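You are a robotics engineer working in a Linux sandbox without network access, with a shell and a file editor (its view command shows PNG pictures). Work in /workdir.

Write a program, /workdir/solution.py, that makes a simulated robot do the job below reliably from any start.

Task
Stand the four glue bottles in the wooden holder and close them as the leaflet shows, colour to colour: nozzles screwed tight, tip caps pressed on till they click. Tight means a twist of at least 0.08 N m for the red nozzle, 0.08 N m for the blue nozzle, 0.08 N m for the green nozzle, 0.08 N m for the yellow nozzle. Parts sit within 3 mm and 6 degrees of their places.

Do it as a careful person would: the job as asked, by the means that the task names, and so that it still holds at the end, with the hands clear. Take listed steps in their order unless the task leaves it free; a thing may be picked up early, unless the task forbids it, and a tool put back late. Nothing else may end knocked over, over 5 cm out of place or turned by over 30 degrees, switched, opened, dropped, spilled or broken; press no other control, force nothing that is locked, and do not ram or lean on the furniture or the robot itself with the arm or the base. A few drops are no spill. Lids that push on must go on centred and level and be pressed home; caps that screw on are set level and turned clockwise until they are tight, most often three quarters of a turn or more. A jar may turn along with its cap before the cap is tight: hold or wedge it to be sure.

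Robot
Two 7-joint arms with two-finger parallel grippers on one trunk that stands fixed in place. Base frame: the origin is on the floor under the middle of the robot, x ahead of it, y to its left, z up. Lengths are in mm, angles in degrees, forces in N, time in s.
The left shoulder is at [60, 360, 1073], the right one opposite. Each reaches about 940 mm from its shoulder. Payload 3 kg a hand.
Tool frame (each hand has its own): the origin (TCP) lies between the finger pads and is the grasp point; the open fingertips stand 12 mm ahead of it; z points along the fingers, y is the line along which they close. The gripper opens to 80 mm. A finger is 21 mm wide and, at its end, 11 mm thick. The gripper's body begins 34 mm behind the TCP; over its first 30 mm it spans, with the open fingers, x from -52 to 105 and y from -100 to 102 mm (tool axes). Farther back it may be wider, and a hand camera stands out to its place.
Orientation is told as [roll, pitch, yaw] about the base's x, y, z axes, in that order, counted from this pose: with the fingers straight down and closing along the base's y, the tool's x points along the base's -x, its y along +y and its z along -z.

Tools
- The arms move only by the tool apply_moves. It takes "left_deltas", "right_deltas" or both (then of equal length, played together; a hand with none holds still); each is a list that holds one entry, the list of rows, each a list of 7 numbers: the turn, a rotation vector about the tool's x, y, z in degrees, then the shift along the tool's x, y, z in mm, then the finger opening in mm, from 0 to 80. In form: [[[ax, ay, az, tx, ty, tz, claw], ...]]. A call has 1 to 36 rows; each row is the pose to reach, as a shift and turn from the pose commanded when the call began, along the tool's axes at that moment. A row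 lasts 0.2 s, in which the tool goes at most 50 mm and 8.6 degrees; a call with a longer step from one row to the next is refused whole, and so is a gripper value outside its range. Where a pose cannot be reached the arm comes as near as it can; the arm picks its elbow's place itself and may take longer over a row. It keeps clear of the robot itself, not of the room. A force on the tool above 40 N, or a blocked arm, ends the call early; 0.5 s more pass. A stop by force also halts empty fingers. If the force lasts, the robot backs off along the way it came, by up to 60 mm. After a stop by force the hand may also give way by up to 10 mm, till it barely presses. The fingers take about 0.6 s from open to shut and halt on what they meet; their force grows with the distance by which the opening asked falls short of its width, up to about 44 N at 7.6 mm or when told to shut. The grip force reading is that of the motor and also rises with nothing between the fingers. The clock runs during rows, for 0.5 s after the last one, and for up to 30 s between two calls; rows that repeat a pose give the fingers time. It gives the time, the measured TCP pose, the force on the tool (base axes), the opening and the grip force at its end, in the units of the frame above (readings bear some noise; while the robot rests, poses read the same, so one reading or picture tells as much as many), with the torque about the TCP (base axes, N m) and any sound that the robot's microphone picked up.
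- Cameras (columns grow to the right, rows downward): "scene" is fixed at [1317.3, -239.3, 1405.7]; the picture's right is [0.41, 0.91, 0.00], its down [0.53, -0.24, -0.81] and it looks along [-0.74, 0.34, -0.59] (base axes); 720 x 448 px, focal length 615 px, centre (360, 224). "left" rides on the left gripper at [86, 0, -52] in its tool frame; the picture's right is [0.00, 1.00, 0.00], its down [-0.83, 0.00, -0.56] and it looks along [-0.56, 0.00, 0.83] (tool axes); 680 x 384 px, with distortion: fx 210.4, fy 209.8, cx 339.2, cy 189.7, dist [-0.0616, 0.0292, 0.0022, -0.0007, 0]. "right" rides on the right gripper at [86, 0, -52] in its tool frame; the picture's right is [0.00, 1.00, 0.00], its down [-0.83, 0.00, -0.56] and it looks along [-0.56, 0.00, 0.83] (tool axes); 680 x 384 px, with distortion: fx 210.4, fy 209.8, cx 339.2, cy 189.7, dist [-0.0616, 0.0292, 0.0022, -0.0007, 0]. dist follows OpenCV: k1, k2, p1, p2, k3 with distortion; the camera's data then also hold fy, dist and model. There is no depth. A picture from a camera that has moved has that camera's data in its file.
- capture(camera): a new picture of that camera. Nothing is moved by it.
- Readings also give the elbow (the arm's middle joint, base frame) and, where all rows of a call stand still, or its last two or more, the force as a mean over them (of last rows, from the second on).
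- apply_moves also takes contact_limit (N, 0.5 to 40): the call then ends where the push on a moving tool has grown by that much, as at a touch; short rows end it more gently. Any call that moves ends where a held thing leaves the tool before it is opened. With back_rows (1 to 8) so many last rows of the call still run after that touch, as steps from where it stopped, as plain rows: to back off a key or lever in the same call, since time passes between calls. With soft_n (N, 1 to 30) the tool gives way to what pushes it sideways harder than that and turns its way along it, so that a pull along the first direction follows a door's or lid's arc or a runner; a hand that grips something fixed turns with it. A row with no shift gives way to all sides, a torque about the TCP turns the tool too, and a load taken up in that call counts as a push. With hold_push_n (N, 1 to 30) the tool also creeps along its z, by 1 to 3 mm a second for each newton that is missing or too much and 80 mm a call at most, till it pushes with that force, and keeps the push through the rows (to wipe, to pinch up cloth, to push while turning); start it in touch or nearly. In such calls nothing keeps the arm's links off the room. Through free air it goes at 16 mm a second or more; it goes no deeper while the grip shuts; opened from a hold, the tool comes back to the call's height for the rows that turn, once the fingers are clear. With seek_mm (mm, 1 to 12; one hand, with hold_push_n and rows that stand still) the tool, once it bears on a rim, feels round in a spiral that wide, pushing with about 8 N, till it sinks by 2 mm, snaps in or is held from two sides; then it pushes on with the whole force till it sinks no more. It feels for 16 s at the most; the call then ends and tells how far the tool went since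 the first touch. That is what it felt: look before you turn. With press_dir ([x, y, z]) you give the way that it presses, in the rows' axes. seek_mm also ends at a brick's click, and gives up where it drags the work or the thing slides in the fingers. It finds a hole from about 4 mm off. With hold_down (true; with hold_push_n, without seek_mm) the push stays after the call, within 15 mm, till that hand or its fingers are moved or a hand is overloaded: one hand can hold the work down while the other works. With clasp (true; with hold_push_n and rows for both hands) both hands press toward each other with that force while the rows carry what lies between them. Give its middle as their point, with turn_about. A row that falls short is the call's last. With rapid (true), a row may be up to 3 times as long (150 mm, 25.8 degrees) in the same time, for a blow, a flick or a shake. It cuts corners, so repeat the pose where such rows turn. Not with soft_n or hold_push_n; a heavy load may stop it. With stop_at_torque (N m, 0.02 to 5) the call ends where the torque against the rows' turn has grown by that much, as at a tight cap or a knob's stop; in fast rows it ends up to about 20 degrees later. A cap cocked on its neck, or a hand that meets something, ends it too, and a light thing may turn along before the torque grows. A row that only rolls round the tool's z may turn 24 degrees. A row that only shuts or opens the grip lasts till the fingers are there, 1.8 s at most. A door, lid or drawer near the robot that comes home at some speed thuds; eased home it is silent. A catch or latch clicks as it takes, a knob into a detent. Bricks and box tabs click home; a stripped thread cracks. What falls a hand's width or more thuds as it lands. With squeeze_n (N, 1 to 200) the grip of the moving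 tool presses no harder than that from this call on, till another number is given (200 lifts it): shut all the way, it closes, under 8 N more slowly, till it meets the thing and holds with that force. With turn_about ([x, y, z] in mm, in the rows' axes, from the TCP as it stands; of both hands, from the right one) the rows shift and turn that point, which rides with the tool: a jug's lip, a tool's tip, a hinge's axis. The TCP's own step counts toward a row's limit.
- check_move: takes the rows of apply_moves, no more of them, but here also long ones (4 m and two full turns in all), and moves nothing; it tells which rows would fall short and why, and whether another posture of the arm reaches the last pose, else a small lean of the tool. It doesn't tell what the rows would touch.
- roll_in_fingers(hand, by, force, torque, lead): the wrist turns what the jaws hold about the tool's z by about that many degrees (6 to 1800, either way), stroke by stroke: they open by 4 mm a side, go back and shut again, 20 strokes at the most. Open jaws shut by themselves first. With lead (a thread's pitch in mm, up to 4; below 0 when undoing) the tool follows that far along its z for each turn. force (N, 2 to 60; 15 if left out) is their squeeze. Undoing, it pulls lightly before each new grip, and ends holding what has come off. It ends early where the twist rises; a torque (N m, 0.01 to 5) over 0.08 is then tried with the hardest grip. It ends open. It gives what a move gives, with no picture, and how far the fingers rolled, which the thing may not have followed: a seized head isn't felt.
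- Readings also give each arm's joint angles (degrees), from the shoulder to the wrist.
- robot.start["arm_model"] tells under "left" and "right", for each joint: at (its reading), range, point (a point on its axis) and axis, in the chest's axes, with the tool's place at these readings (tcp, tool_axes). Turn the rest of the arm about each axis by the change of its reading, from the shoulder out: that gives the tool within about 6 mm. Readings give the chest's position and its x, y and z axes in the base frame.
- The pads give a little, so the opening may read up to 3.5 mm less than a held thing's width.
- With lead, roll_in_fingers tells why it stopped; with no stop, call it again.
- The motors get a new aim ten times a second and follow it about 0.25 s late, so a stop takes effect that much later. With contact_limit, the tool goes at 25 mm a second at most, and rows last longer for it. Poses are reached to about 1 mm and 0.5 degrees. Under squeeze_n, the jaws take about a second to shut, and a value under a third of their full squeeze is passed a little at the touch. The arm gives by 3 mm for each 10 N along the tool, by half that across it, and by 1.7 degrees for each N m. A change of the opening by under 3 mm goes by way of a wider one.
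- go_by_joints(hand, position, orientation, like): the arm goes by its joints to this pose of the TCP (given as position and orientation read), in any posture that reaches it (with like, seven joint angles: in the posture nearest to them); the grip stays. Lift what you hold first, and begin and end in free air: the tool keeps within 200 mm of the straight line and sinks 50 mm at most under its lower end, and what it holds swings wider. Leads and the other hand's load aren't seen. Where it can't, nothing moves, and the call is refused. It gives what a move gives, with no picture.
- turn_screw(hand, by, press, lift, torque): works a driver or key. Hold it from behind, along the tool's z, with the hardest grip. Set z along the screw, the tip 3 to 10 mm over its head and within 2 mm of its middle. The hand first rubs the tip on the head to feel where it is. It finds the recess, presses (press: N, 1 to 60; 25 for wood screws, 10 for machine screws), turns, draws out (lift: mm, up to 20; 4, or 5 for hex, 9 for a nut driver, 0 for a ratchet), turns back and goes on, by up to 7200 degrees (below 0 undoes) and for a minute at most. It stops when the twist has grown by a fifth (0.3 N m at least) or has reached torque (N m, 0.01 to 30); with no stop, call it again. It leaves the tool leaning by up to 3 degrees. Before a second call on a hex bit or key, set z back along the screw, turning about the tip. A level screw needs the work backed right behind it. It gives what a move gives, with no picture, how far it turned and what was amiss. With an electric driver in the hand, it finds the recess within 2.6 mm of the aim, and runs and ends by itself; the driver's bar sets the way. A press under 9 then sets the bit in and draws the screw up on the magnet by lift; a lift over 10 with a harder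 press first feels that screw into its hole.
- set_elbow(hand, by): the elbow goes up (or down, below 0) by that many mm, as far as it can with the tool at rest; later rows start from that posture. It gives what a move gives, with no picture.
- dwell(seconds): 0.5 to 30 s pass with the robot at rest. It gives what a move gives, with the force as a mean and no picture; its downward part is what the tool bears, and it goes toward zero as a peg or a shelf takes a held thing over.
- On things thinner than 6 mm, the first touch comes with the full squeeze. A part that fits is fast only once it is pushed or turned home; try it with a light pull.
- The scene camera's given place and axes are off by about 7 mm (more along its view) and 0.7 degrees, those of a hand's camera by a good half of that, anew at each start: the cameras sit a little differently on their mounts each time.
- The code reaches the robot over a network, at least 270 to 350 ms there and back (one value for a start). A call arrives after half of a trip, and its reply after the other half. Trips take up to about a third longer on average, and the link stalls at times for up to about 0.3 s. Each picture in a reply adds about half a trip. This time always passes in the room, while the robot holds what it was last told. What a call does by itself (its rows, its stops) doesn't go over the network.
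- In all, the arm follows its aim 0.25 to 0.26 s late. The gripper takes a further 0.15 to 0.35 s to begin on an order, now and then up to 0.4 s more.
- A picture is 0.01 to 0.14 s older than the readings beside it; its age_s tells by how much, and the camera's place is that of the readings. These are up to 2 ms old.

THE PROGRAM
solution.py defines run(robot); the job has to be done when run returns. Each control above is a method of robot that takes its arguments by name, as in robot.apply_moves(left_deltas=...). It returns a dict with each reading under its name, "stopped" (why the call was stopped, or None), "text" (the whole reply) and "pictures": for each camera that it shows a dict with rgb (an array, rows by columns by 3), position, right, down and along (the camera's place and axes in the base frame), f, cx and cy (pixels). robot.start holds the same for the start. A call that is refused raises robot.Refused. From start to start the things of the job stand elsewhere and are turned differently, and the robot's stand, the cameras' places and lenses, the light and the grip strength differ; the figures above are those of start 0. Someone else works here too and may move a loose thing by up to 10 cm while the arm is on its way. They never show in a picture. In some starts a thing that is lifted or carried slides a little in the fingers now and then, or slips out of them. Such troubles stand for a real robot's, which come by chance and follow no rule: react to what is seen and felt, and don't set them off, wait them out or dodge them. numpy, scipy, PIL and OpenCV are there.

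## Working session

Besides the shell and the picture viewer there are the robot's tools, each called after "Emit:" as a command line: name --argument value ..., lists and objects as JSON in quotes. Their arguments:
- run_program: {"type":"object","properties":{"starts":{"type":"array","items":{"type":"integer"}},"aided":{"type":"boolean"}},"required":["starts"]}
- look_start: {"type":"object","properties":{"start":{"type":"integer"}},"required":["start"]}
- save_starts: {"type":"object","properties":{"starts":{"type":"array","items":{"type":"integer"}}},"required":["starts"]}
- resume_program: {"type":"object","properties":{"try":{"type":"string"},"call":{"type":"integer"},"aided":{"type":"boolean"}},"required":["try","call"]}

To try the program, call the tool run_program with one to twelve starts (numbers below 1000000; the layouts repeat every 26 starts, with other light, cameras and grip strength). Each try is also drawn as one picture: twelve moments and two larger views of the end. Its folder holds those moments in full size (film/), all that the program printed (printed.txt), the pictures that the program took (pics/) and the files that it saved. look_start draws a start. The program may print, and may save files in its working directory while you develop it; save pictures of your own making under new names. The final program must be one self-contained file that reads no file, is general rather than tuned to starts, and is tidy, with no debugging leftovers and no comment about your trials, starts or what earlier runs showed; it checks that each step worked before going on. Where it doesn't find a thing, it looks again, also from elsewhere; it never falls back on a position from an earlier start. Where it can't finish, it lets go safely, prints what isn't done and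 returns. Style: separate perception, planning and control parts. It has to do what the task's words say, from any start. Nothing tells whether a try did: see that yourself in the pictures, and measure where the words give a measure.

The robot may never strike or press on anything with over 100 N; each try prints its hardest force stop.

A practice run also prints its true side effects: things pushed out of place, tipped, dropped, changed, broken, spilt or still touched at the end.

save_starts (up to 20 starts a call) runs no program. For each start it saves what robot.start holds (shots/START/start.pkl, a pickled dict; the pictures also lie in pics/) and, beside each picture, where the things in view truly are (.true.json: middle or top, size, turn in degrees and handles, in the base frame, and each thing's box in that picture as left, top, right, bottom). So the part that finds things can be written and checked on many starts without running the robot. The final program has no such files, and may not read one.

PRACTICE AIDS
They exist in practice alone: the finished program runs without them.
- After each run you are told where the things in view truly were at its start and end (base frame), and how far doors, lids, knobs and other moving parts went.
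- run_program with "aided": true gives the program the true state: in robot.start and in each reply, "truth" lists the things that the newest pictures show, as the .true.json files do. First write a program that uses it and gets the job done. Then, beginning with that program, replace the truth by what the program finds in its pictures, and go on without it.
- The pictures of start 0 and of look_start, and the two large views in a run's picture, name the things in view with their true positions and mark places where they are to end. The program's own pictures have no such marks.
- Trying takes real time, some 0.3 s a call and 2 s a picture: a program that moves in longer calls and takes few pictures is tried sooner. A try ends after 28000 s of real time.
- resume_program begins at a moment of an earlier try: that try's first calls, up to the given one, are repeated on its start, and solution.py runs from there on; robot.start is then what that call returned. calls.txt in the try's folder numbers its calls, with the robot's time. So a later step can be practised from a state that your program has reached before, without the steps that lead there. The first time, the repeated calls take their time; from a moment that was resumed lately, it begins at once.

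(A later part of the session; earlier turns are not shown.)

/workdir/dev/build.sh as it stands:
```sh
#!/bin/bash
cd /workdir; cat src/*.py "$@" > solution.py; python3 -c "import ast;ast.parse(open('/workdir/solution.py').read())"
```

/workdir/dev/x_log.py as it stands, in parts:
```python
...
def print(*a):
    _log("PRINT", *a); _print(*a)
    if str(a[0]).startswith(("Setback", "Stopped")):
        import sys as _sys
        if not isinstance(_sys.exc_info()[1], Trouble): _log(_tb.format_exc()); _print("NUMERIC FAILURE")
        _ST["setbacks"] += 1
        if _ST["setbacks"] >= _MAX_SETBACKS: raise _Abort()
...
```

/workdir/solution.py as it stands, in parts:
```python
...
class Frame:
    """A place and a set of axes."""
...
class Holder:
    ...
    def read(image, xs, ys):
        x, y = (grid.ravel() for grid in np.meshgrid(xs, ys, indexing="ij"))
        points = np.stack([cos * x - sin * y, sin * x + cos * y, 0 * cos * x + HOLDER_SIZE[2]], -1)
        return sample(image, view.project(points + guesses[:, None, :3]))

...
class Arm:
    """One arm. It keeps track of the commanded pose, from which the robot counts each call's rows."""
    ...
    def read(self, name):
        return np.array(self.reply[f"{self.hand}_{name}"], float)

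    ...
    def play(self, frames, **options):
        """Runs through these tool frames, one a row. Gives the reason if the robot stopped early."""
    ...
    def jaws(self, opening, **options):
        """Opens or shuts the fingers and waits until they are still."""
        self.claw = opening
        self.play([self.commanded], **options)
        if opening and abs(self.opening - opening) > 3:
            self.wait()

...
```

```bash
cd /workdir; for r in 004 005 006; do echo == $r; grep -n "roll\|torque\|turn" runs/${r}_start0/solution.py | cut -c1-200 | tail -12; done; cut -c1-200 runs/005_start0/printed.txt | tail -50;  cut -c1-200 runs/006_start0/printed.txt | head -40
```

```text
== 004
4:def Rof(o): return Rot.from_euler('xyz',o,degrees=True).as_matrix()@R0
5:def down(yaw,tilt=0): return Rof([0,0,yaw])@Rot.from_euler('y',tilt,degrees=True).as_matrix()
9:    def p(s): return np.array(s.last[s.h+'_position'])
11:    def R(s): return Rof(s.last[s.h+'_orientation'])
13:        s.last=s.r.apply_moves(**{s.h+'_deltas':[rows]},**k); return s.last
22:        return s.rows(rows,**k)
24:        s.claw=c; return s.rows([[0,0,0,0,0,0,c]],**k)
29:        return s.r.capture(camera=s.h)
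== 005
4:def Rof(o): return Rot.from_euler('xyz',o,degrees=True).as_matrix()@R0
5:def down(yaw,tilt=0): return Rof([0,0,yaw])@Rot.from_euler('y',tilt,degrees=True).as_matrix()
9:    def p(s): return np.array(s.last[s.h+'_position'])
11:    def R(s): return Rof(s.last[s.h+'_orientation'])
13:        s.last=s.r.apply_moves(**{s.h+'_deltas':[rows]},**k); return s.last
22:        return s.rows(rows,**k)
24:        s.claw=c; return s.rows([[0,0,0,0,0,0,c]],**k)
29:        return s.r.capture(camera=s.h)
== 006
4:def Rof(o): return Rot.from_euler('xyz',o,degrees=True).as_matrix()@R0
5:def down(yaw,tilt=0): return Rof([0,0,yaw])@Rot.from_euler('y',tilt,degrees=True).as_matrix()
9:    def p(s): return np.array(s.last[s.h+'_position'])
11:    def R(s): return Rof(s.last[s.h+'_orientation'])
13:        s.last=s.r.apply_moves(**{s.h+'_deltas':[rows]},**k); return s.last
22:        return s.rows(rows,**k)
24:        s.claw=c; return s.rows([[0,0,0,0,0,0,c]],**k)
29:        return s.r.capture(camera=s.h)
35:        r=robot.roll_in_fingers(hand='left',by=360,force=20,torque=0.12,lead=3); L.last=r; L.show('roll'); extra(r); tr(L,'blue')
a t 4.2 p [694.3, 163.9, 930.2] o [0.0, 0.2, -19.1] F [0.2, -1.2, -0.2] M [0.01, -0.03, 0.0] open 80.1 gf 0.1 stop None
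fix t 5.3 p [693.4, 163.0, 929.9] o [0.0, 0.0, -19.0] F [0.7, 0.1, -0.6] M [-0.01, 0.02, 0.0] open 80.1 gf 0.1 stop None
fix t 6.4 p [694.2, 162.8, 930.3] o [0.0, 0.0, -19.0] F [0.1, -0.6, 0.3] M [-0.03, -0.02, 0.01] open 80.1 gf 0.0 stop None
fix t 7.5 p [694.2, 162.9, 930.3] o [0.0, 0.0, -19.0] F [0.0, 0.4, 0.7] M [0.0, -0.01, -0.01] open 80.1 gf 0.1 stop None
step.3 t 10.5 p [694.2, 162.9, 930.3] o [0.0, 0.0, -19.0] F [0.4, 1.7, 0.3] M [0.02, 0.02, 0.01] open 80.1 gf 0.0 stop None
step.3 t 11.6 p [693.3, 163.3, 930.5] o [0.0, 0.0, -19.0] F [0.8, 0.2, 0.3] M [-0.01, 0.0, 0.02] open 80.1 gf 0.2 stop None
step.3 t 12.7 p [693.4, 163.2, 930.3] o [0.0, 0.0, -19.0] F [0.2, -0.5, -0.4] M [0.02, 0.01, -0.04] open 80.1 gf 0.0 stop None
step.3 t 13.8 p [693.4, 163.2, 930.4] o [0.0, 0.0, -19.0] F [0.4, 0.0, 0.0] M [0.04, 0.0, 0.04] open 80.1 gf 0.1 stop None
still t 14.9 p [693.4, 163.2, 930.4] o [0.0, 0.0, -19.0] F [-0.6, 0.1, 0.0] M [0.03, -0.01, 0.03] open 80.1 gf 0.1 stop None
still t 15.9 p [693.4, 163.2, 930.4] o [0.0, 0.0, -19.0] F [0.1, -0.6, 0.6] M [-0.02, -0.02, -0.02] open 80.1 gf 0.2 stop None
still t 17.0 p [693.4, 163.2, 930.4] o [0.0, 0.0, -19.0] F [0.5, 0.2, 0.1] M [0.02, -0.02, -0.01] open 80.1 gf 0.1 stop None
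pre t 22.8 p [695.2, 163.1, 817.3] o [0.0, 0.0, -19.0] F [-0.9, 0.0, -0.7] M [0.01, -0.01, -0.01] open 49.8 gf 0.1 stop None
grip t 25.4 p [694.3, 163.2, 817.4] o [0.0, 0.0, -19.0] F [-0.2, 0.5, -0.5] M [0.03, -0.02, -0.02] open 29.4 gf 21.9 stop None
lift t 27.8 p [694.1, 163.2, 941.2] o [-0.1, 0.0, -19.0] F [-0.3, -0.3, -1.4] M [-0.01, 0.0, 0.0] open 29.4 gf 21.5 stop None
over t 32.9 p [632.2, 60.0, 869.4] o [0.0, 0.1, -90.4] F [0.1, -0.8, -2.1] M [0.01, 0.02, -0.02] open 29.4 gf 21.8 stop None
fix t 34.1 p [632.0, 60.0, 862.4] o [0.0, 0.1, -89.9] F [-0.7, 0.3, -1.3] M [-0.04, 0.02, 0.01] open 29.4 gf 21.3 stop None
fix t 35.3 p [633.1, 59.5, 863.3] o [0.0, 0.1, -89.9] F [0.5, -0.3, -1.4] M [-0.01, 0.02, 0.0] open 29.4 gf 22.2 stop None
in t 38.7 p [633.4, 59.5, 825.2] o [0.2, -0.1, -90.4] F [-0.1, 0.2, -0.1] M [0.04, 0.0, -0.03] open 29.4 gf 21.2 stop stopped in row 10 (left hand): the force on the tool changed by as much as was ask
time_s: 38.7
left_position: [633.4, 59.5, 825.2]
left_orientation: [0.2, -0.1, -90.4]
left_force: [-0.1, 0.2, -0.1]
left_moment: [0.04, 0.0, -0.03]
left_opening: 29.4
left_grip_force: 21.2
left_joint 
open t 40.8 p [633.3, 59.5, 825.1] o [0.2, -0.1, -90.3] F [-0.4, -0.6, 0.4] M [0.01, 0.03, 0.0] open 44.6 gf 0.0 stop None
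[{'name': 'blue-labelled glue bottle', 'centre': [634.0, 59.0, 801.0], 'size': [57.0, 30.0, 106.0], 'yaw': -90.0, 'tilt': 0, 'foot_top_z': [748.0, 854.0]}]
pre t 55.0 p [506.6, -17.5, 759.5] o [0.5, -0.4, 0.1] F [-5.4, 0.1, 12.1] M [0.48, -0.05, 0.12] open 49.6 gf 0.5 stop None
grip t 57.9 p [506.4, -15.9, 753.7] o [0.0, 0.2, 0.0] F [-0.2, -0.2, 0.5] M [0.0, 0.01, -0.03] open 27.9 gf 25.3 stop None
lift t 60.5 p [506.3, -15.4, 898.6] o [0.0, 0.2, -0.1] F [0.1, 1.0, -0.2] M [0.01, 0.0, 0.01] open 27.9 gf 25.2 stop None
on t 67.7 p [632.3, 59.2, 862.2] o [0.2, 0.1, -0.1] F [0.6, -0.9, -0.1] M [0.02, -0.02, -0.01] open 27.9 gf 25.3 stop stopped in row 6 (left hand): the force on the tool changed by as much as was aske
[{'name': 'blue-labelled glue bottle', 'centre': [634.0, 59.0, 801.0], 'size': [57.0, 30.0, 106.0], 'yaw': -90.0, 'tilt': 0, 'foot_top_z': [748.0, 854.0]}, {'name': 'blue nozzle', 'centre': [634.0, 60
roll t 87.0 p [632.5, 60.6, 859.0] o [0.0, -0.3, 180.0] F [0.0, 0.2, 0.0] M [-0.02, -0.03, -0.03] open 44.1 gf 0.1 stop None
{'stopped': None, 'fingers rolled': 360.0, 'strokes': 3}
[('blue-label', [633.0, 60.0, 801.0], -92.0, 0, [748.0, 854.0]), ('blue nozzl', [633.0, 60.0, 864.0], 126.0, 0, [847.0, 881.0]), ('blue tip c', [877.0, 101.0, 752.0], 20.0, 0, [740.0, 765.0])]
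47.8, -133.1]
left_elbow: [318.5, 337.5, 1275.1]
right_position: [448.4, -401.1, 1099.9]
right_orientation: [0.0, 0.0, 0.0]
right_force: [0.2, 0.8, 0.7]
right_mean force: [0.03, -0.15, -0.06]
right_moment: [0.02, 0.0, -0.01]
right_opening: 80.1
right_grip_force: 0.0
right_joint angles: [1.6, -29.3, -6.8, 143.3, -3.6, 65.9, -2.9]
right_elbow: [-26.4, -373.3, 1389.4]
chest position: [0.0, -0.1, 1073.0]
chest axes: [[1.0, 0.0, 0.0], [0.0, 1.0, 0.0], [0.0, 0.0, 1.0]]
fingers rolled: 360.0
strokes: 3
roll t 126.1 p [632.9, 60.4, 856.0] o [-0.4, -0.2, -122.4] F [0.1, -0.6, 0.2] M [0.0, -0.02, -0.01] open 44.1 gf 0.1 stop the twist at the wrist rose to the torque asked for
{'stopped': 'the twist at the wrist rose to the torque asked for', 'fingers rolled': 319.0, 'strokes': 4}
[('blue-label', [633.0, 60.0, 801.0], -89.0, 0, [748.0, 854.0]), ('blue nozzl', [633.0, 60.0, 861.0], 127.0, 0, [844.0, 878.0]), ('blue tip c', [877.0, 101.0, 752.0], 20.0, 0, [740.0, 765.0])]
roll t 139.9 p [633.4, 60.6, 855.9] o [-0.3, 0.0, -132.3] F [-0.3, -0.7, 0.9] M [-0.01, 0.01, 0.0] open 44.1 gf 0.1 stop the twist at the wrist rose to the torque asked for
{'stopped': 'the twist at the wrist rose to the torque asked for', 'fingers rolled': 2.0, 'strokes': 2}
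[('blue-label', [633.0, 60.0, 801.0], -89.0, 0, [748.0, 854.0]), ('blue nozzl', [633.0, 60.0, 861.0], 127.0, 0, [844.0, 878.0]), ('blue tip c', [877.0, 101.0, 752.0], 20.0, 0, [740.0, 765.0])]
roll t 153.6 p [634.1, 60.5, 855.8] o [-0.1, 0.1, -139.9] F [0.8, 0.2, 0.3] M [0.05, -0.01, 0.0] open 43.4 gf 0.1 stop the twist at the wrist rose to the torque asked for
{'stopped': 'the twist at the wrist rose to the torque asked for', 'fingers rolled': 2.0, 'strokes': 2}
[('blue-label', [633.0, 60.0, 801.0], -90.0, 0, [748.0, 854.0]), ('blue nozzl', [633.0, 60.0, 861.0], 126.0, 0, [844.0, 878.0]), ('blue tip c', [877.0, 101.0, 752.0], 20.0, 0, [740.0, 765.0])]
pre t 165.2 p [535.0, -71.2, 755.5] o [-0.1, 0.1, 0.2] F [0.3, 0.0, 0.0] M [-0.01, -0.02, -0.01] open 35.1 gf 0.1 stop None
grip t 167.9 p [534.7, -71.1, 755.2] o [0.0, 0.1, 0.2] F [-0.4, 0.4, -0.1] M [0.01, 0.0, -0.03] open 15.9 gf 26.1 stop None
lift t 170.7 p [533.3, -73.5, 920.1] o [-0.2, 0.0, 0.2] F [-0.7, 0.2, -0.8] M [-0.02, -0.03, -0.02] open 15.8 gf 25.8 stop None
on t 180.2 p [633.9, 60.4, 874.0] o [-0.1, 0.4, 0.0] F [-0.1, -0.6, -0.2] M [-0.02, 0.0, -0.02] open 15.8 gf 25.9 stop stopped in row 17 (left hand): the force on the tool changed by as much as was as
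{'stopped': "stopped in row 17 (left hand): the force on the tool changed by as much as was asked; the commanded pose now lies on the row's line, as far along as the tool got", "left joints allow a tu
[('blue-label', [634.0, 60.0, 801.0], -90.0, 1, [748.0, 854.0]), ('blue nozzl', [634.0, 60.0, 861.0], 126.0, 1, [844.0, 878.0]), ('blue tip c', [877.0, 101.0, 752.0], 20.0, 0, [740.0, 765.0]), ('yello
press t 182.3 p [634.0, 60.3, 873.9] o [-0.1, 0.4, 0.0] F [0.5, 0.4, 2.2] M [-0.03, -0.01, -0.02] open 15.8 gf 25.8 stop None
{'stopped': None, "left joints allow a turn about the tool's z of": [270.0, -120.0]}
[('blue nozzl', [634.0, 60.0, 861.0], 126.0, 1, [844.0, 878.0]), ('yellow tip', [635.0, 60.0, 871.0], -59.0, 1, [859.0, 884.0])]
press t 184.4 p [634.1, 60.3, 873.9] o [-0.1, 0.3, 0.0] F [-0.1, -0.1, 4.9] M [0.0, -0.02, -0.01] open 15.8 gf 26.0 stop None
{'stopped': None, "left joints allow a turn about the tool's z of": [270.0, -120.0]}
[('blue nozzl', [634.0, 60.0, 861.0], 126.0, 1, [844.0, 878.0]), ('yellow tip', [635.0, 60.0, 871.0], -59.0, 1, [859.0, 884.0])]
press t 186.5 p [634.7, 60.3, 873.8] o [-0.1, 0.3, 0.1] F [-1.4, 0.2, 7.7] M [0.01, 0.01, 0.01] open 15.8 gf 25.6 stop None
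```

```bash
cd /workdir; sed -n 33,50p runs/006_start0/solution.py | cut -c1-200; for r in 007 008 009 010; do echo == $r; grep -n "roll_in\|torque" runs/${r}_start0/solution.py | cut -c1-180 | tail -4; grep -c . runs/${r}_start0/printed.txt; done; grep -h "M \[" runs/00[789]_start0/printed.txt runs/010_start0/printed.txt | awk '{print}' | grep -v "M \[-\?0.0[0-9]\?, -\?0.0[0-9]\?, -\?0.0[0-4]\?\]" | cut -c1-130 | head -40
```

```text
    L=A(robot,'left'); L.claw=0
    for i in range(4):
        r=robot.roll_in_fingers(hand='left',by=360,force=20,torque=0.12,lead=3); L.last=r; L.show('roll'); extra(r); tr(L,'blue')
        if i==0: print(r['text'][-500:])
    L.claw=50
    L.go(L.p+[0,0,50]); L.cap()
    L.go([535,-73,920],down(0)); L.go([535,-73,790],down(0),claw=35); L.cap()
    L.go([535,-73,756],down(0),step=5); L.show('pre'); L.cap()
    r=L.grip(0,squeeze_n=25); L.show('grip'); L.cap()
    L.go([535,-73,920],step=25); L.show('lift'); L.cap()
    L.go([633.5,59.5,920],down(0)); L.go([633.5,59.5,902],down(0));L.go([633.5,59.5,902],down(0)); L.cap()
    r=L.go([633.5,59.5,860],down(0),step=2,contact_limit=4); L.show('on'); extra(r); tr(L,'blue','yellow tip')
    for i in range(6):
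        r=L.rows([[0,0,0,0,0,1.5,0],[0,0,0,0,0,1.5,0],[0,0,0,0,0,1.5,0]]); L.show('press'); extra(r); tr(L,'blue n','yellow tip')
        if r['left_force'][2]>22: break
== 007
29
== 008
59:    L.last=robot.roll_in_fingers(hand='left',by=1080,force=20,torque=0.12,lead=3); L.sync(); L.show('roll'); tr(L,'yellow n'); L.claw=45
35
== 009
18
== 010
59:    L.last=robot.roll_in_fingers(hand='left',by=600,force=20,torque=0.12,lead=3); L.sync(); L.show('roll'); tr(L,'green n'); L.claw=45
66
press t 199.1 p [634.7, 59.3, 888.4] o [-0.1, -0.2, -1.9] F [-0.5, 0.3, 19.6] M [0.02, 0.1, 0.03] open 15.1 gf 44.1 stop None
press t 209.3 p [633.7, 59.9, 876.8] o [0.0, -0.5, -1.9] F [1.2, 0.9, 13.0] M [-0.06, -0.3, 0.01] open 15.1 gf 44.2 stop None
back t 211.0 p [632.4, 60.3, 878.2] o [0.1, -0.1, -1.9] F [1.7, -0.8, -2.5] M [-0.01, -0.27, 0.08] open 15.1 gf 44.0 stop None
press t 205.1 p [696.8, 60.1, 874.7] o [-0.2, 0.1, 0.0] F [-1.0, 1.8, 10.2] M [0.1, 0.02, -0.01] open 16.3 gf 27.5 stop  {}
press t 207.2 p [698.1, 59.9, 874.6] o [-0.3, 0.0, 0.0] F [-2.2, 1.4, 14.5] M [0.06, 0.05, 0.06] open 16.3 gf 27.3 stop  {}
```

```bash
cd /workdir; cp solution.py /tmp/plain.py; cat > dev/x_undo.py <<'E'

def run(robot):
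    hand = "right"
    arm = Arm.__new__(Arm); arm.robot, arm.hand, arm.reply, arm.sounds = robot, hand, robot.start, ""
    arm.commanded = arm.tool; arm.claw = 44.0
    def truth():
        T = robot.capture(camera="scene").get("truth") or []
        return [(t["name"][:8], t["yaw"], t["foot_top_z"][0]) for t in T if t["name"].startswith("blue") and "cap" not in t["name"]]
    def moment():
        m = []
        for _ in range(6):
            arm.play([arm.commanded]); m.append(arm.read("moment")[2])
        return round(float(np.mean(m)), 3)
    print("before", moment(), truth())
    arm.jaws(0.0, squeeze_n=200.0)
    print("gripped", moment(), arm.opening, arm.read("grip_force"))
    total = 0
    for step in [-1.5] * 10 + [-4] * 6 + [4] * 6 + [1.5] * 16:
        total += step
        arm.play([arm.commanded @ Frame.step([0, 0, 0, 0, 0, step])])
        m = moment()
        print(total, m, arm.sounds.strip(), truth() if total % 3 == 0 else "")
        if abs(m) > 0.45: break
E
dev/build.sh dev/x_undo.py; sed -n 158,162p runs/032_start58/calls.txt
```

```text
158 396.0 s apply_moves
159 445.2 s roll_in_fingers
160 446.3 s apply_moves
161 448.2 s apply_moves
162 448.6 s capture
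```

Emit:
resume_program --try "032_start58" --call 160 --aided true

```text
start 58: the program ran to its end; ended at 751 s after 297 calls; force stops 0; side effects: refill blue nozzle is still touched; picture: runs/033_start58/film.png
truly, at the start (base frame, mm): red-labelled glue bottle middle [552.0, 209.0, 793.0], turned -28.0 degrees; blue-labelled glue bottle middle [361.0, 297.0, 793.0], turned 95.0 degrees; green-labelled glue bottle middle [646.0, 238.0, 793.0], turned 165.0 degrees; yellow-labelled glue bottle middle [542.0, 280.0, 793.0], turned -174.0 degrees; red nozzle middle [379.0, 219.0, 757.0], turned -30.0 degrees; red tip cap middle [452.0, -4.0, 752.0], turned -75.0 degrees; blue nozzle middle [445.0, -58.0, 757.0], turned 75.0 degrees; blue tip cap middle [485.0, 228.0, 752.0], turned -138.0 degrees; green nozzle middle [460.0, 282.0, 757.0], turned 51.0 degrees; green tip cap middle [309.0, 200.0, 752.0], turned 125.0 degrees; yellow nozzle middle [627.0, -49.0, 757.0], turned 34.0 degrees; yellow tip cap middle [426.0, 231.0, 752.0], turned -94.0 degrees; glue bottle leaflet middle [465.0, 454.0, 873.0], turned 0.0 degrees; white pouch bundle middle [735.0, -5.0, 748.0], turned 3.0 degrees; yellow pouch bundle middle [735.0, 130.0, 748.0], turned -4.0 degrees; pink pouch bundle middle [735.0, 265.0, 748.0], turned 2.0 degrees
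truly, at the end (base frame, mm): red-labelled glue bottle middle [369.0, 109.0, 801.0], turned 91.0 degrees; blue-labelled glue bottle middle [433.0, 109.0, 801.0], turned 88.0 degrees; green-labelled glue bottle middle [497.0, 110.0, 801.0], turned 90.0 degrees; yellow-labelled glue bottle middle [562.0, 110.0, 801.0], turned -90.0 degrees; red nozzle middle [369.0, 109.0, 861.0], turned -30.0 degrees; red tip cap middle [452.0, -4.0, 752.0], turned -75.0 degrees; blue nozzle middle [433.0, 109.0, 861.0], turned 57.0 degrees; blue tip cap middle [485.0, 228.0, 752.0], turned -138.0 degrees; green nozzle middle [460.0, 282.0, 757.0], turned 51.0 degrees; green tip cap middle [309.0, 200.0, 752.0], turned 125.0 degrees; yellow nozzle middle [627.0, -49.0, 757.0], turned 34.0 degrees; yellow tip cap middle [426.0, 231.0, 752.0], turned -94.0 degrees; yellow pouch bundle middle [735.0, 130.0, 748.0], turned -4.0 degrees; glue bottle leaflet middle [465.0, 454.0, 873.0], turned 0.0 degrees; white pouch bundle middle [735.0, -5.0, 748.0], turned 3.0 degrees; pink pouch bundle middle [735.0, 265.0, 748.0], turned 2.0 degrees
before 0.008 [('blue-lab', 91.0, 748.0), ('blue noz', 60.0, 844.0)]
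gripped -0.005 28.0 22.1
-1.5 -0.003  
-3.0 -0.14  [('blue-lab', 92.0, 748.0), ('blue noz', 63.0, 844.0)]
-4.5 -0.092  
-6.0 -0.115  [('blue-lab', 92.0, 748.0), ('blue noz', 63.0, 844.0)]
-7.5 -0.093  
-9.0 -0.118  [('blue-lab', 92.0, 748.0), ('blue noz', 63.0, 844.0)]
-10.5 -0.138  
-12.0 -0.123  [('blue-lab', 92.0, 748.0), ('blue noz', 64.0, 844.0)]
-13.5 -0.118  
-15.0 -0.13  [('blue-lab', 92.0, 748.0), ('blue noz', 66.0, 844.0)]
-19.0 -0.088  
-23.0 -0.077  
-27.0 -0.06  [('blue-lab', 92.0, 748.0), ('blue noz', 78.0, 844.0)]
-31.0 -0.022  
-35.0 -0.023  
-39.0 0.002  [('blue-lab', 92.0, 748.0), ('blue noz', 90.0, 844.0)]
-35.0 0.017  
-31.0 0.005  
-27.0 0.035  [('blue-lab', 88.0, 748.0), ('blue noz', 78.0, 844.0)]
-23.0 0.048  
-19.0 0.08  
-15.0 0.125  [('blue-lab', 88.0, 748.0), ('blue noz', 66.0, 844.0)]
-13.5 0.125  
-12.0 0.117  [('blue-lab', 88.0, 748.0), ('blue noz', 63.0, 844.0)]
-10.5 0.13  
-9.0 0.148  [('blue-lab', 88.0, 748.0), ('blue noz', 60.0, 844.0)]
-7.5 0.127  
-6.0 0.137  [('blue-lab', 88.0, 748.0), ('blue noz', 57.0, 844.0)]
-4.5 0.277  
-3.0 0.272  [('blue-lab', 88.0, 748.0), ('blue noz', 57.0, 844.0)]
-1.5 0.263  
0.0 0.255  [('blue-lab', 88.0, 748.0), ('blue noz', 57.0, 844.0)]
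1.5 0.22  
3.0 0.22  [('blue-lab', 88.0, 748.0), ('blue noz', 57.0, 844.0)]
4.5 0.203  
6.0 0.195  [('blue-lab', 88.0, 748.0), ('blue noz', 57.0, 844.0)]
7.5 0.17  
9.0 0.16  [('blue-lab', 88.0, 748.0), ('blue noz', 57.0, 844.0)]
```

```bash
cd /workdir; dev/build.sh; for d in runs/0[123]*; do [ -f $d/log.txt ] && grep -A6 "> grip .* tip cap" $d/log.txt | grep "jaws 0" | grep -o "gf[0-9.]*" | cut -c3- | sort -n | tail -1 | sed "s|^|${d#*start} |"; done | sort -u -k1,1n | sort -k2 -n | awk '{printf "%s:%s ",$1,$2}'
```

```text
52:20.1 61:20.1 66:20.3 55:21.6 58:22.7 10:23.1 1:23.3 14:24.7 41:24.8 12:25.7 63:26.3 49:26.4 40:26.6 48:27.1 64:27.8 23:28.2 57:28.3 56:28.5 54:29.2 60:29.2 43:29.4 47:30.2 67:31.3 21:32.3 44:32.3 62:33.0 8:33.2 59:34.1 15:34.4 39:34.4 18:34.7 2:35.3 45:35.6 19:36.1 46:36.2 20:37.1 53:37.2 51:38.5 17:39.7 65:40.2 24:40.6 9:41.5 6:43.1 42:43.2 13:44.0 5:44.3 16:44.4 50:44.6 0:44.7 25:45.2 
```

```bash
cd /workdir; dev/build.sh dev/x_log.py; cat > dev/sum.sh <<'E'
#!/bin/bash
for d in /workdir/runs/$1_start*; do f=$d/log.txt; echo "${d##*start} snaps $(grep -c '!!.* snap' $f) rolls $(grep 'roll text' $f | grep -o "rolled[a-z_]*': [0-9]*" | cut -d' ' -f2 | tr '\n' ' ')refused $(grep -c REFUSED $f) pressabove $(grep -c '> press_from' $f) finds $(grep -c ' find ' $f) aside $(grep -c '> move_aside' $f) seeks $(grep -c '> seek' $f) thud $(grep -c thud $f) crack $(grep -c crack $f) other $(grep '!!' $f | grep -v 'snap\|REFUSED\|twist\|thud' | wc -l)"; done
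E
chmod +x dev/sum.sh
```

```text
(no output)
```

Emit:
run_program --starts '[68,69,70,71,72,73,74,75,76,77]'

```text
start 68: the program ran to its end; ended at 920 s after 341 calls; force stops 0; side effects: none; picture: runs/034_start68/film.png
truly, at the start (base frame, mm): red-labelled glue bottle middle [718.0, -57.0, 793.0], turned -95.0 degrees; blue-labelled glue bottle middle [733.0, 130.0, 793.0], turned 148.0 degrees; green-labelled glue bottle middle [635.0, 251.0, 793.0], turned -178.0 degrees; yellow-labelled glue bottle middle [854.0, 132.0, 793.0], turned 44.0 degrees; red nozzle middle [510.0, 134.0, 757.0], turned -128.0 degrees; red tip cap middle [647.0, -41.0, 752.0], turned -82.0 degrees; blue nozzle middle [577.0, 145.0, 757.0], turned 166.0 degrees; blue tip cap middle [562.0, -13.0, 752.0], turned 14.0 degrees; green nozzle middle [630.0, -103.0, 757.0], turned -155.0 degrees; green tip cap middle [506.0, -63.0, 752.0], turned -10.0 degrees; yellow nozzle middle [833.0, -28.0, 757.0], turned -85.0 degrees; yellow tip cap middle [702.0, -1.0, 752.0], turned -15.0 degrees; glue bottle leaflet middle [713.0, 401.0, 873.0], turned -2.0 degrees
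truly, at the end (base frame, mm): red-labelled glue bottle middle [569.0, 59.0, 801.0], turned -89.0 degrees; blue-labelled glue bottle middle [633.0, 60.0, 801.0], turned 91.0 degrees; green-labelled glue bottle middle [698.0, 59.0, 801.0], turned 90.0 degrees; yellow-labelled glue bottle middle [761.0, 60.0, 801.0], turned -89.0 degrees; red nozzle middle [569.0, 59.0, 861.0], turned -111.0 degrees; red tip cap middle [569.0, 59.0, 871.0], turned -81.0 degrees; blue nozzle middle [633.0, 60.0, 861.0], turned 152.0 degrees; blue tip cap middle [633.0, 60.0, 871.0], turned 17.0 degrees; green nozzle middle [698.0, 59.0, 861.0], turned -158.0 degrees; green tip cap middle [698.0, 59.0, 871.0], turned -25.0 degrees; yellow nozzle middle [761.0, 60.0, 861.0], turned -70.0 degrees; yellow tip cap middle [761.0, 60.0, 871.0], turned -15.0 degrees
Setback: the blue bottle cannot be set down as it is held.
All four bottles stand closed in the holder.

start 69: the program ran to its end; ended at 908 s after 343 calls; force stops 0; side effects: none; picture: runs/034_start69/film.png
truly, at the start (base frame, mm): red-labelled glue bottle middle [499.0, -77.0, 793.0], turned -65.0 degrees; blue-labelled glue bottle middle [418.0, 154.0, 793.0], turned 131.0 degrees; green-labelled glue bottle middle [595.0, 263.0, 793.0], turned -175.0 degrees; yellow-labelled glue bottle middle [730.0, 183.0, 793.0], turned -43.0 degrees; red nozzle middle [714.0, -102.0, 757.0], turned 177.0 degrees; red tip cap middle [757.0, 91.0, 752.0], turned 55.0 degrees; blue nozzle middle [603.0, 150.0, 757.0], turned 144.0 degrees; blue tip cap middle [408.0, -16.0, 752.0], turned -156.0 degrees; green nozzle middle [428.0, -65.0, 757.0], turned -24.0 degrees; green tip cap middle [560.0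, -19.0, 752.0], turned 178.0 degrees; yellow nozzle middle [641.0, 205.0, 757.0], turned -9.0 degrees; yellow tip cap middle [380.0, -92.0, 752.0], turned -141.0 degrees; glue bottle leaflet middle [590.0, 428.0, 873.0], turned 1.0 degrees
truly, at the end (base frame, mm): red-labelled glue bottle middle [469.0, 60.0, 801.0], turned -88.0 degrees; blue-labelled glue bottle middle [533.0, 60.0, 801.0], turned 91.0 degrees; green-labelled glue bottle middle [598.0, 60.0, 801.0], turned 90.0 degrees; yellow-labelled glue bottle middle [661.0, 60.0, 801.0], turned -89.0 degrees; red nozzle middle [469.0, 60.0, 861.0], turned 177.0 degrees; red tip cap middle [469.0, 60.0, 871.0], turned 42.0 degrees; blue nozzle middle [533.0, 60.0, 861.0], turned 116.0 degrees; blue tip cap middle [533.0, 60.0, 871.0], turned -170.0 degrees; green nozzle middle [598.0, 60.0, 861.0], turned -53.0 degrees; green tip cap middle [598.0, 60.0, 871.0], turned 176.0 degrees; yellow nozzle middle [661.0, 60.0, 861.0], turned -37.0 degrees; yellow tip cap middle [661.0, 60.0, 871.0], turned -141.0 degrees
Setback: the yellow bottle cannot be set down as it is held.
All four bottles stand closed in the holder.

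start 70: the program ran to its end; ended at 865 s after 322 calls; force stops 0; side effects: none; picture: runs/034_start70/film.png
truly, at the start (base frame, mm): red-labelled glue bottle middle [584.0, 299.0, 793.0], turned 18.0 degrees; blue-labelled glue bottle middle [450.0, 270.0, 793.0], turned -152.0 degrees; green-labelled glue bottle middle [736.0, 249.0, 793.0], turned 51.0 degrees; yellow-labelled glue bottle middle [382.0, 126.0, 793.0], turned -123.0 degrees; red nozzle middle [468.0, -2.0, 757.0], turned -165.0 degrees; red tip cap middle [674.0, 52.0, 752.0], turned 172.0 degrees; blue nozzle middle [745.0, 326.0, 757.0], turned 157.0 degrees; blue tip cap middle [387.0, -25.0, 752.0], turned 146.0 degrees; green nozzle middle [578.0, -5.0, 757.0], turned -65.0 degrees; green tip cap middle [749.0, 27.0, 752.0], turned -44.0 degrees; yellow nozzle middle [529.0, 236.0, 757.0], turned -34.0 degrees; yellow tip cap middle [520.0, 80.0, 752.0], turned 134.0 degrees; glue bottle leaflet middle [627.0, 499.0, 873.0], turned -4.0 degrees; pink pouch bundle middle [835.0, 315.0, 748.0], turned 2.0 degrees
truly, at the end (base frame, mm): red-labelled glue bottle middle [469.0, 160.0, 801.0], turned -89.0 degrees; blue-labelled glue bottle middle [533.0, 160.0, 801.0], turned -89.0 degrees; green-labelled glue bottle middle [596.0, 161.0, 801.0], turned 90.0 degrees; yellow-labelled glue bottle middle [661.0, 160.0, 801.0], turned -89.0 degrees; red nozzle middle [469.0, 160.0, 861.0], turned -166.0 degrees; red tip cap middle [469.0, 160.0, 871.0], turned 173.0 degrees; blue nozzle middle [533.0, 160.0, 861.0], turned 142.0 degrees; blue tip cap middle [533.0, 160.0, 871.0], turned 145.0 degrees; green nozzle middle [596.0, 161.0, 861.0], turned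 -36.0 degrees; green tip cap middle [596.0, 161.0, 871.0], turned -45.0 degrees; yellow nozzle middle [661.0, 160.0, 861.0], turned -64.0 degrees; yellow tip cap middle [661.0, 160.0, 871.0], turned 119.0 degrees
All four bottles stand closed in the holder.

start 71: the program ran to its end; ended at 961 s after 352 calls; force stops 0; side effects: none; picture: runs/034_start71/film.png
truly, at the start (base frame, mm): red-labelled glue bottle middle [620.0, 266.0, 793.0], turned 51.0 degrees; blue-labelled glue bottle middle [399.0, 288.0, 793.0], turned 72.0 degrees; green-labelled glue bottle middle [483.0, 70.0, 793.0], turned -164.0 degrees; yellow-labelled glue bottle middle [613.0, 349.0, 793.0], turned 64.0 degrees; red nozzle middle [689.0, 8.0, 757.0], turned -158.0 degrees; red tip cap middle [720.0, 74.0, 752.0], turned -50.0 degrees; blue nozzle middle [697.0, 222.0, 757.0], turned -51.0 degrees; blue tip cap middle [523.0, 284.0, 752.0], turned 10.0 degrees; green nozzle middle [388.0, 8.0, 757.0], turned 35.0 degrees; green tip cap middle [535.0, 9.0, 752.0], turned 85.0 degrees; yellow nozzle middle [336.0, 78.0, 757.0], turned -44.0 degrees; yellow tip cap middle [453.0, 246.0, 752.0], turned 59.0 degrees; glue bottle leaflet middle [526.0, 519.0, 873.0], turned -1.0 degrees; white pouch bundle middle [785.0, 45.0, 748.0], turned 3.0 degrees; yellow pouch bundle middle [785.0, 180.0, 748.0], turned -4.0 degrees
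truly, at the end (base frame, mm): red-labelled glue bottle middle [419.0, 159.0, 801.0], turned 91.0 degrees; blue-labelled glue bottle middle [483.0, 160.0, 801.0], turned 90.0 degrees; green-labelled glue bottle middle [548.0, 160.0, 801.0], turned 90.0 degrees; yellow-labelled glue bottle middle [611.0, 161.0, 801.0], turned 91.0 degrees; red nozzle middle [419.0, 159.0, 861.0], turned -157.0 degrees; red tip cap middle [419.0, 159.0, 871.0], turned -49.0 degrees; blue nozzle middle [483.0, 160.0, 861.0], turned -51.0 degrees; blue tip cap middle [483.0, 160.0, 871.0], turned -4.0 degrees; green nozzle middle [548.0, 160.0, 861.0], turned 21.0 degrees; green tip cap middle [548.0, 160.0, 871.0], turned 69.0 degrees; yellow nozzle middle [611.0, 161.0, 861.0], turned -118.0 degrees; yellow tip cap middle [611.0, 161.0, 871.0], turned 72.0 degrees
Setback: the right hand did not arrive (stopped (right hand): the held thing left the tool; the commanded pose is now the measured one).
All four bottles stand closed in the holder.

start 72: the program ran to its end; ended at 3276 s after 1456 calls; force stops 2, the hardest at 43 N; side effects: refill red nozzle on the floor; refill yellow on the floor; pouch bundle was pushed out of place; picture: runs/034_start72/film.png
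truly, at the start (base frame, mm): red-labelled glue bottle middle [547.0, -90.0, 793.0], turned 43.0 degrees; blue-labelled glue bottle middle [379.0, -56.0, 793.0], turned 157.0 degrees; green-labelled glue bottle middle [592.0, 162.0, 793.0], turned -178.0 degrees; yellow-labelled glue bottle middle [337.0, 186.0, 793.0], turned 26.0 degrees; red nozzle middle [267.0, 122.0, 757.0], turned -82.0 degrees; red tip cap middle [662.0, -46.0, 752.0], turned 107.0 degrees; blue nozzle middle [496.0, 210.0, 757.0], turned -94.0 degrees; blue tip cap middle [644.0, -107.0, 752.0], turned 135.0 degrees; green nozzle middle [309.0, -66.0, 757.0], turned 175.0 degrees; green tip cap middle [659.0, 214.0, 752.0], turned 143.0 degrees; yellow nozzle middle [612.0, -24.0, 757.0], turned -129.0 degrees; yellow tip cap middle [487.0, -19.0, 752.0], turned -122.0 degrees; glue bottle leaflet middle [465.0, 404.0, 873.0], turned 0.0 degrees; white pouch bundle middle [735.0, -55.0, 748.0], turned 3.0 degrees; pink pouch bundle middle [735.0, 215.0, 748.0], turned 2.0 degrees; yellow pouch bundle middle [735.0, 80.0, 748.0], turned -4.0 degrees
truly, at the end (base frame, mm): red-labelled glue bottle middle [369.0, 61.0, 801.0], turned 90.0 degrees; blue-labelled glue bottle middle [434.0, 60.0, 801.0], turned -90.0 degrees; green-labelled glue bottle middle [572.0, 124.0, 793.0], turned 180.0 degrees; yellow-labelled glue bottle middle [454.0, -87.0, 28.0], turned 55.0 degrees; red tip cap middle [662.0, -46.0, 752.0], turned 107.0 degrees; blue nozzle middle [478.0, 126.0, 757.0], turned -91.0 degrees; blue tip cap middle [644.0, -107.0, 752.0], turned 135.0 degrees; green nozzle middle [309.0, -66.0, 757.0], turned 175.0 degrees; yellow nozzle middle [612.0, -24.0, 757.0], turned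 -129.0 degrees; yellow tip cap middle [487.0, -19.0, 752.0], turned -122.0 degrees
Setback: the yellow bottle is nowhere to be seen.
Setback: the yellow bottle is nowhere to be seen.
Setback: the red nozzle is nowhere to be seen.
Setback: the red nozzle is nowhere to be seen.
Setback: the green tip cap is nowhere to be seen.
Setback: the green bottle is nowhere to be seen.
Setback: the green tip cap is nowhere to be seen.
Setback: the green bottle is not where it was seen.
Setback: the hand met something over the green bottle.
Setback: the yellow bottle is nowhere to be seen.
Setback: the hand met something over the green bottle.
Setback: the green bottle is not where it was seen.
aborted

start 73: the program ran to its end; ended at 1035 s after 371 calls; force stops 0; side effects: none; picture: runs/034_start73/film.png
truly, at the start (base frame, mm): red-labelled glue bottle middle [799.0, 2.0, 793.0], turned 81.0 degrees; blue-labelled glue bottle middle [468.0, -67.0, 793.0], turned 169.0 degrees; green-labelled glue bottle middle [858.0, -66.0, 793.0], turned 166.0 degrees; yellow-labelled glue bottle middle [576.0, -103.0, 793.0], turned 26.0 degrees; red nozzle middle [684.0, 43.0, 757.0], turned 120.0 degrees; red tip cap middle [549.0, -58.0, 752.0], turned 85.0 degrees; blue nozzle middle [571.0, 91.0, 757.0], turned 50.0 degrees; blue tip cap middle [775.0, -83.0, 752.0], turned -56.0 degrees; green nozzle middle [489.0, -159.0, 757.0], turned -22.0 degrees; green tip cap middle [734.0, -27.0, 752.0], turned -148.0 degrees; yellow nozzle middle [643.0, 162.0, 757.0], turned -86.0 degrees; yellow tip cap middle [584.0, -254.0, 752.0], turned 130.0 degrees; white pouch bundle middle [764.0, -346.0, 748.0], turned -42.0 degrees; yellow pouch bundle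 middle [859.0, -251.0, 748.0], turned -49.0 degrees; pink pouch bundle middle [955.0, -155.0, 748.0], turned -43.0 degrees
truly, at the end (base frame, mm): red-labelled glue bottle middle [586.0, -6.0, 801.0], turned 46.0 degrees; blue-labelled glue bottle middle [631.0, -52.0, 801.0], turned -137.0 degrees; green-labelled glue bottle middle [677.0, -97.0, 801.0], turned 45.0 degrees; yellow-labelled glue bottle middle [722.0, -142.0, 801.0], turned 47.0 degrees; red nozzle middle [586.0, -6.0, 861.0], turned 106.0 degrees; red tip cap middle [586.0, -6.0, 871.0], turned 87.0 degrees; blue nozzle middle [631.0, -52.0, 861.0], turned 49.0 degrees; blue tip cap middle [631.0, -52.0, 871.0], turned -49.0 degrees; green nozzle middle [677.0, -97.0, 861.0], turned -7.0 degrees; green tip cap middle [677.0, -97.0, 871.0], turned 167.0 degrees; yellow nozzle middle [722.0, -142.0, 861.0], turned -39.0 degrees; yellow tip cap middle [722.0, -142.0, 871.0], turned 135.0 degrees
Setback: the seat of the red tip cap is not as expected.
All four bottles stand closed in the holder.

start 74: the program ran to its end; ended at 918 s after 332 calls; force stops 0; side effects: none; picture: runs/034_start74/film.png
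truly, at the start (base frame, mm): red-labelled glue bottle middle [411.0, 219.0, 793.0], turned -2.0 degrees; blue-labelled glue bottle middle [542.0, 11.0, 793.0], turned -25.0 degrees; green-labelled glue bottle middle [681.0, 316.0, 793.0], turned 49.0 degrees; yellow-labelled glue bottle middle [764.0, 300.0, 793.0], turned -84.0 degrees; red nozzle middle [592.0, 269.0, 757.0], turned 94.0 degrees; red tip cap middle [483.0, 62.0, 752.0], turned -3.0 degrees; blue nozzle middle [624.0, -35.0, 757.0], turned -106.0 degrees; blue tip cap middle [505.0, 305.0, 752.0], turned -153.0 degrees; green nozzle middle [633.0, 90.0, 757.0], turned -31.0 degrees; green tip cap middle [716.0, 12.0, 752.0], turned 91.0 degrees; yellow nozzle middle [490.0, 242.0, 757.0], turned 7.0 degrees; yellow tip cap middle [622.0, 34.0, 752.0], turned -19.0 degrees; glue bottle leaflet middle [589.0, 492.0, 873.0], turned -2.0 degrees; white pouch bundle middle [835.0, 45.0, 748.0], turned 3.0 degrees
truly, at the end (base frame, mm): red-labelled glue bottle middle [469.0, 159.0, 801.0], turned -89.0 degrees; blue-labelled glue bottle middle [533.0, 159.0, 801.0], turned -89.0 degrees; green-labelled glue bottle middle [597.0, 159.0, 801.0], turned 91.0 degrees; yellow-labelled glue bottle middle [661.0, 160.0, 801.0], turned -90.0 degrees; red nozzle middle [469.0, 159.0, 861.0], turned 95.0 degrees; red tip cap middle [469.0, 159.0, 871.0], turned -28.0 degrees; blue nozzle middle [533.0, 159.0, 861.0], turned -103.0 degrees; blue tip cap middle [533.0, 159.0, 871.0], turned -152.0 degrees; green nozzle middle [597.0, 159.0, 861.0], turned 0.0 degrees; green tip cap middle [597.0, 159.0, 871.0], turned 90.0 degrees; yellow nozzle middle [661.0, 160.0, 861.0], turned -7.0 degrees; yellow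 tip cap middle [661.0, 160.0, 871.0], turned -20.0 degrees
Setback: the red bottle has slid out of its grasp.
All four bottles stand closed in the holder.

start 75: the program ran to its end; ended at 827 s after 304 calls; force stops 0; side effects: none; picture: runs/034_start75/film.png
truly, at the start (base frame, mm): red-labelled glue bottle middle [599.0, 249.0, 793.0], turned -99.0 degrees; blue-labelled glue bottle middle [392.0, 186.0, 793.0], turned -103.0 degrees; green-labelled glue bottle middle [645.0, 131.0, 793.0], turned 27.0 degrees; yellow-labelled glue bottle middle [283.0, 142.0, 793.0], turned 40.0 degrees; red nozzle middle [370.0, 16.0, 757.0], turned -62.0 degrees; red tip cap middle [475.0, 25.0, 752.0], turned -22.0 degrees; blue nozzle middle [661.0, -31.0, 757.0], turned -121.0 degrees; blue tip cap middle [354.0, 245.0, 752.0], turned -141.0 degrees; green nozzle middle [499.0, 194.0, 757.0], turned -112.0 degrees; green tip cap middle [554.0, 212.0, 752.0], turned -165.0 degrees; yellow nozzle middle [579.0, 12.0, 757.0], turned 87.0 degrees; yellow tip cap middle [323.0, 1.0, 752.0], turned -22.0 degrees; glue bottle leaflet middle [462.0, 457.0, 873.0], turned -3.0 degrees; pink pouch bundle middle [735.0, 265.0, 748.0], turned 2.0 degrees
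truly, at the end (base frame, mm): red-labelled glue bottle middle [369.0, 110.0, 801.0], turned -89.0 degrees; blue-labelled glue bottle middle [433.0, 109.0, 801.0], turned -89.0 degrees; green-labelled glue bottle middle [497.0, 110.0, 801.0], turned 89.0 degrees; yellow-labelled glue bottle middle [561.0, 110.0, 801.0], turned 92.0 degrees; red nozzle middle [369.0, 110.0, 861.0], turned -46.0 degrees; red tip cap middle [369.0, 110.0, 871.0], turned 9.0 degrees; blue nozzle middle [433.0, 109.0, 861.0], turned -120.0 degrees; blue tip cap middle [433.0, 109.0, 871.0], turned -140.0 degrees; green nozzle middle [497.0, 110.0, 861.0], turned -127.0 degrees; green tip cap middle [497.0, 110.0, 871.0], turned -165.0 degrees; yellow nozzle middle [561.0, 110.0, 861.0], turned 89.0 degrees; yellow tip cap middle [561.0, 110.0, 871.0], turned -34.0 degrees
All four bottles stand closed in the holder.

start 76: the program ran to its end; ended at 889 s after 323 calls; force stops 0; side effects: none; picture: runs/034_start76/film.png
truly, at the start (base frame, mm): red-labelled glue bottle middle [554.0, 231.0, 793.0], turned -97.0 degrees; blue-labelled glue bottle middle [462.0, 256.0, 793.0], turned 170.0 degrees; green-labelled glue bottle middle [657.0, 238.0, 793.0], turned 57.0 degrees; yellow-labelled glue bottle middle [794.0, -25.0, 793.0], turned 48.0 degrees; red nozzle middle [635.0, 5.0, 757.0], turned -18.0 degrees; red tip cap middle [823.0, 79.0, 752.0], turned -160.0 degrees; blue nozzle middle [778.0, 275.0, 757.0], turned 146.0 degrees; blue tip cap middle [736.0, 26.0, 752.0], turned -78.0 degrees; green nozzle middle [487.0, 201.0, 757.0], turned -56.0 degrees; green tip cap middle [687.0, 175.0, 752.0], turned -123.0 degrees; yellow nozzle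 middle [431.0, -10.0, 757.0], turned -130.0 degrees; yellow tip cap middle [545.0, -36.0, 752.0], turned -94.0 degrees; glue bottle leaflet middle [628.0, 450.0, 873.0], turned -3.0 degrees
truly, at the end (base frame, mm): red-labelled glue bottle middle [519.0, 110.0, 801.0], turned -91.0 degrees; blue-labelled glue bottle middle [582.0, 110.0, 801.0], turned 90.0 degrees; green-labelled glue bottle middle [647.0, 109.0, 801.0], turned 91.0 degrees; yellow-labelled glue bottle middle [711.0, 109.0, 801.0], turned 91.0 degrees; red nozzle middle [519.0, 110.0, 861.0], turned -19.0 degrees; red tip cap middle [519.0, 110.0, 871.0], turned -130.0 degrees; blue nozzle middle [582.0, 110.0, 861.0], turned 101.0 degrees; blue tip cap middle [582.0, 110.0, 871.0], turned -93.0 degrees; green nozzle middle [647.0, 109.0, 861.0], turned -70.0 degrees; green tip cap middle [647.0, 109.0, 871.0], turned -122.0 degrees; yellow nozzle middle [711.0, 109.0, 861.0], turned 20.0 degrees; yellow tip cap middle [711.0, 109.0, 871.0], turned -76.0 degrees
All four bottles stand closed in the holder.

start 77: the program ran to its end; ended at 841 s after 303 calls; force stops 0; side effects: none; picture: runs/034_start77/film.png
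truly, at the start (base frame, mm): red-labelled glue bottle middle [546.0, -96.0, 793.0], turned 128.0 degrees; blue-labelled glue bottle middle [528.0, 270.0, 793.0], turned -92.0 degrees; green-labelled glue bottle middle [682.0, 186.0, 793.0], turned 28.0 degrees; yellow-labelled glue bottle middle [451.0, 190.0, 793.0], turned -20.0 degrees; red nozzle middle [791.0, 22.0, 757.0], turned 71.0 degrees; red tip cap middle [745.0, 138.0, 752.0], turned 9.0 degrees; blue nozzle middle [594.0, 238.0, 757.0], turned -87.0 degrees; blue tip cap middle [600.0, -97.0, 752.0], turned 89.0 degrees; green nozzle middle [598.0, -7.0, 757.0], turned 52.0 degrees; green tip cap middle [666.0, -73.0, 752.0], turned -126.0 degrees; yellow nozzle middle [426.0, 57.0, 757.0], turned -139.0 degrees; yellow tip cap middle [731.0, -79.0, 752.0], turned 53.0 degrees; glue bottle leaflet middle [655.0, 427.0, 873.0], turned 1.0 degrees
truly, at the end (base frame, mm): red-labelled glue bottle middle [520.0, 60.0, 801.0], turned 90.0 degrees; blue-labelled glue bottle middle [584.0, 60.0, 801.0], turned -91.0 degrees; green-labelled glue bottle middle [647.0, 60.0, 801.0], turned 92.0 degrees; yellow-labelled glue bottle middle [711.0, 61.0, 801.0], turned -89.0 degrees; red nozzle middle [520.0, 60.0, 861.0], turned 115.0 degrees; red tip cap middle [520.0, 60.0, 871.0], turned 9.0 degrees; blue nozzle middle [584.0, 60.0, 861.0], turned -103.0 degrees; blue tip cap middle [584.0, 60.0, 871.0], turned 86.0 degrees; green nozzle middle [647.0, 60.0, 861.0], turned 82.0 degrees; green tip cap middle [647.0, 60.0, 871.0], turned -123.0 degrees; yellow nozzle middle [711.0, 61.0, 861.0], turned -124.0 degrees; yellow tip cap middle [711.0, 61.0, 871.0], turned 53.0 degrees
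All four bottles stand closed in the holder.
```

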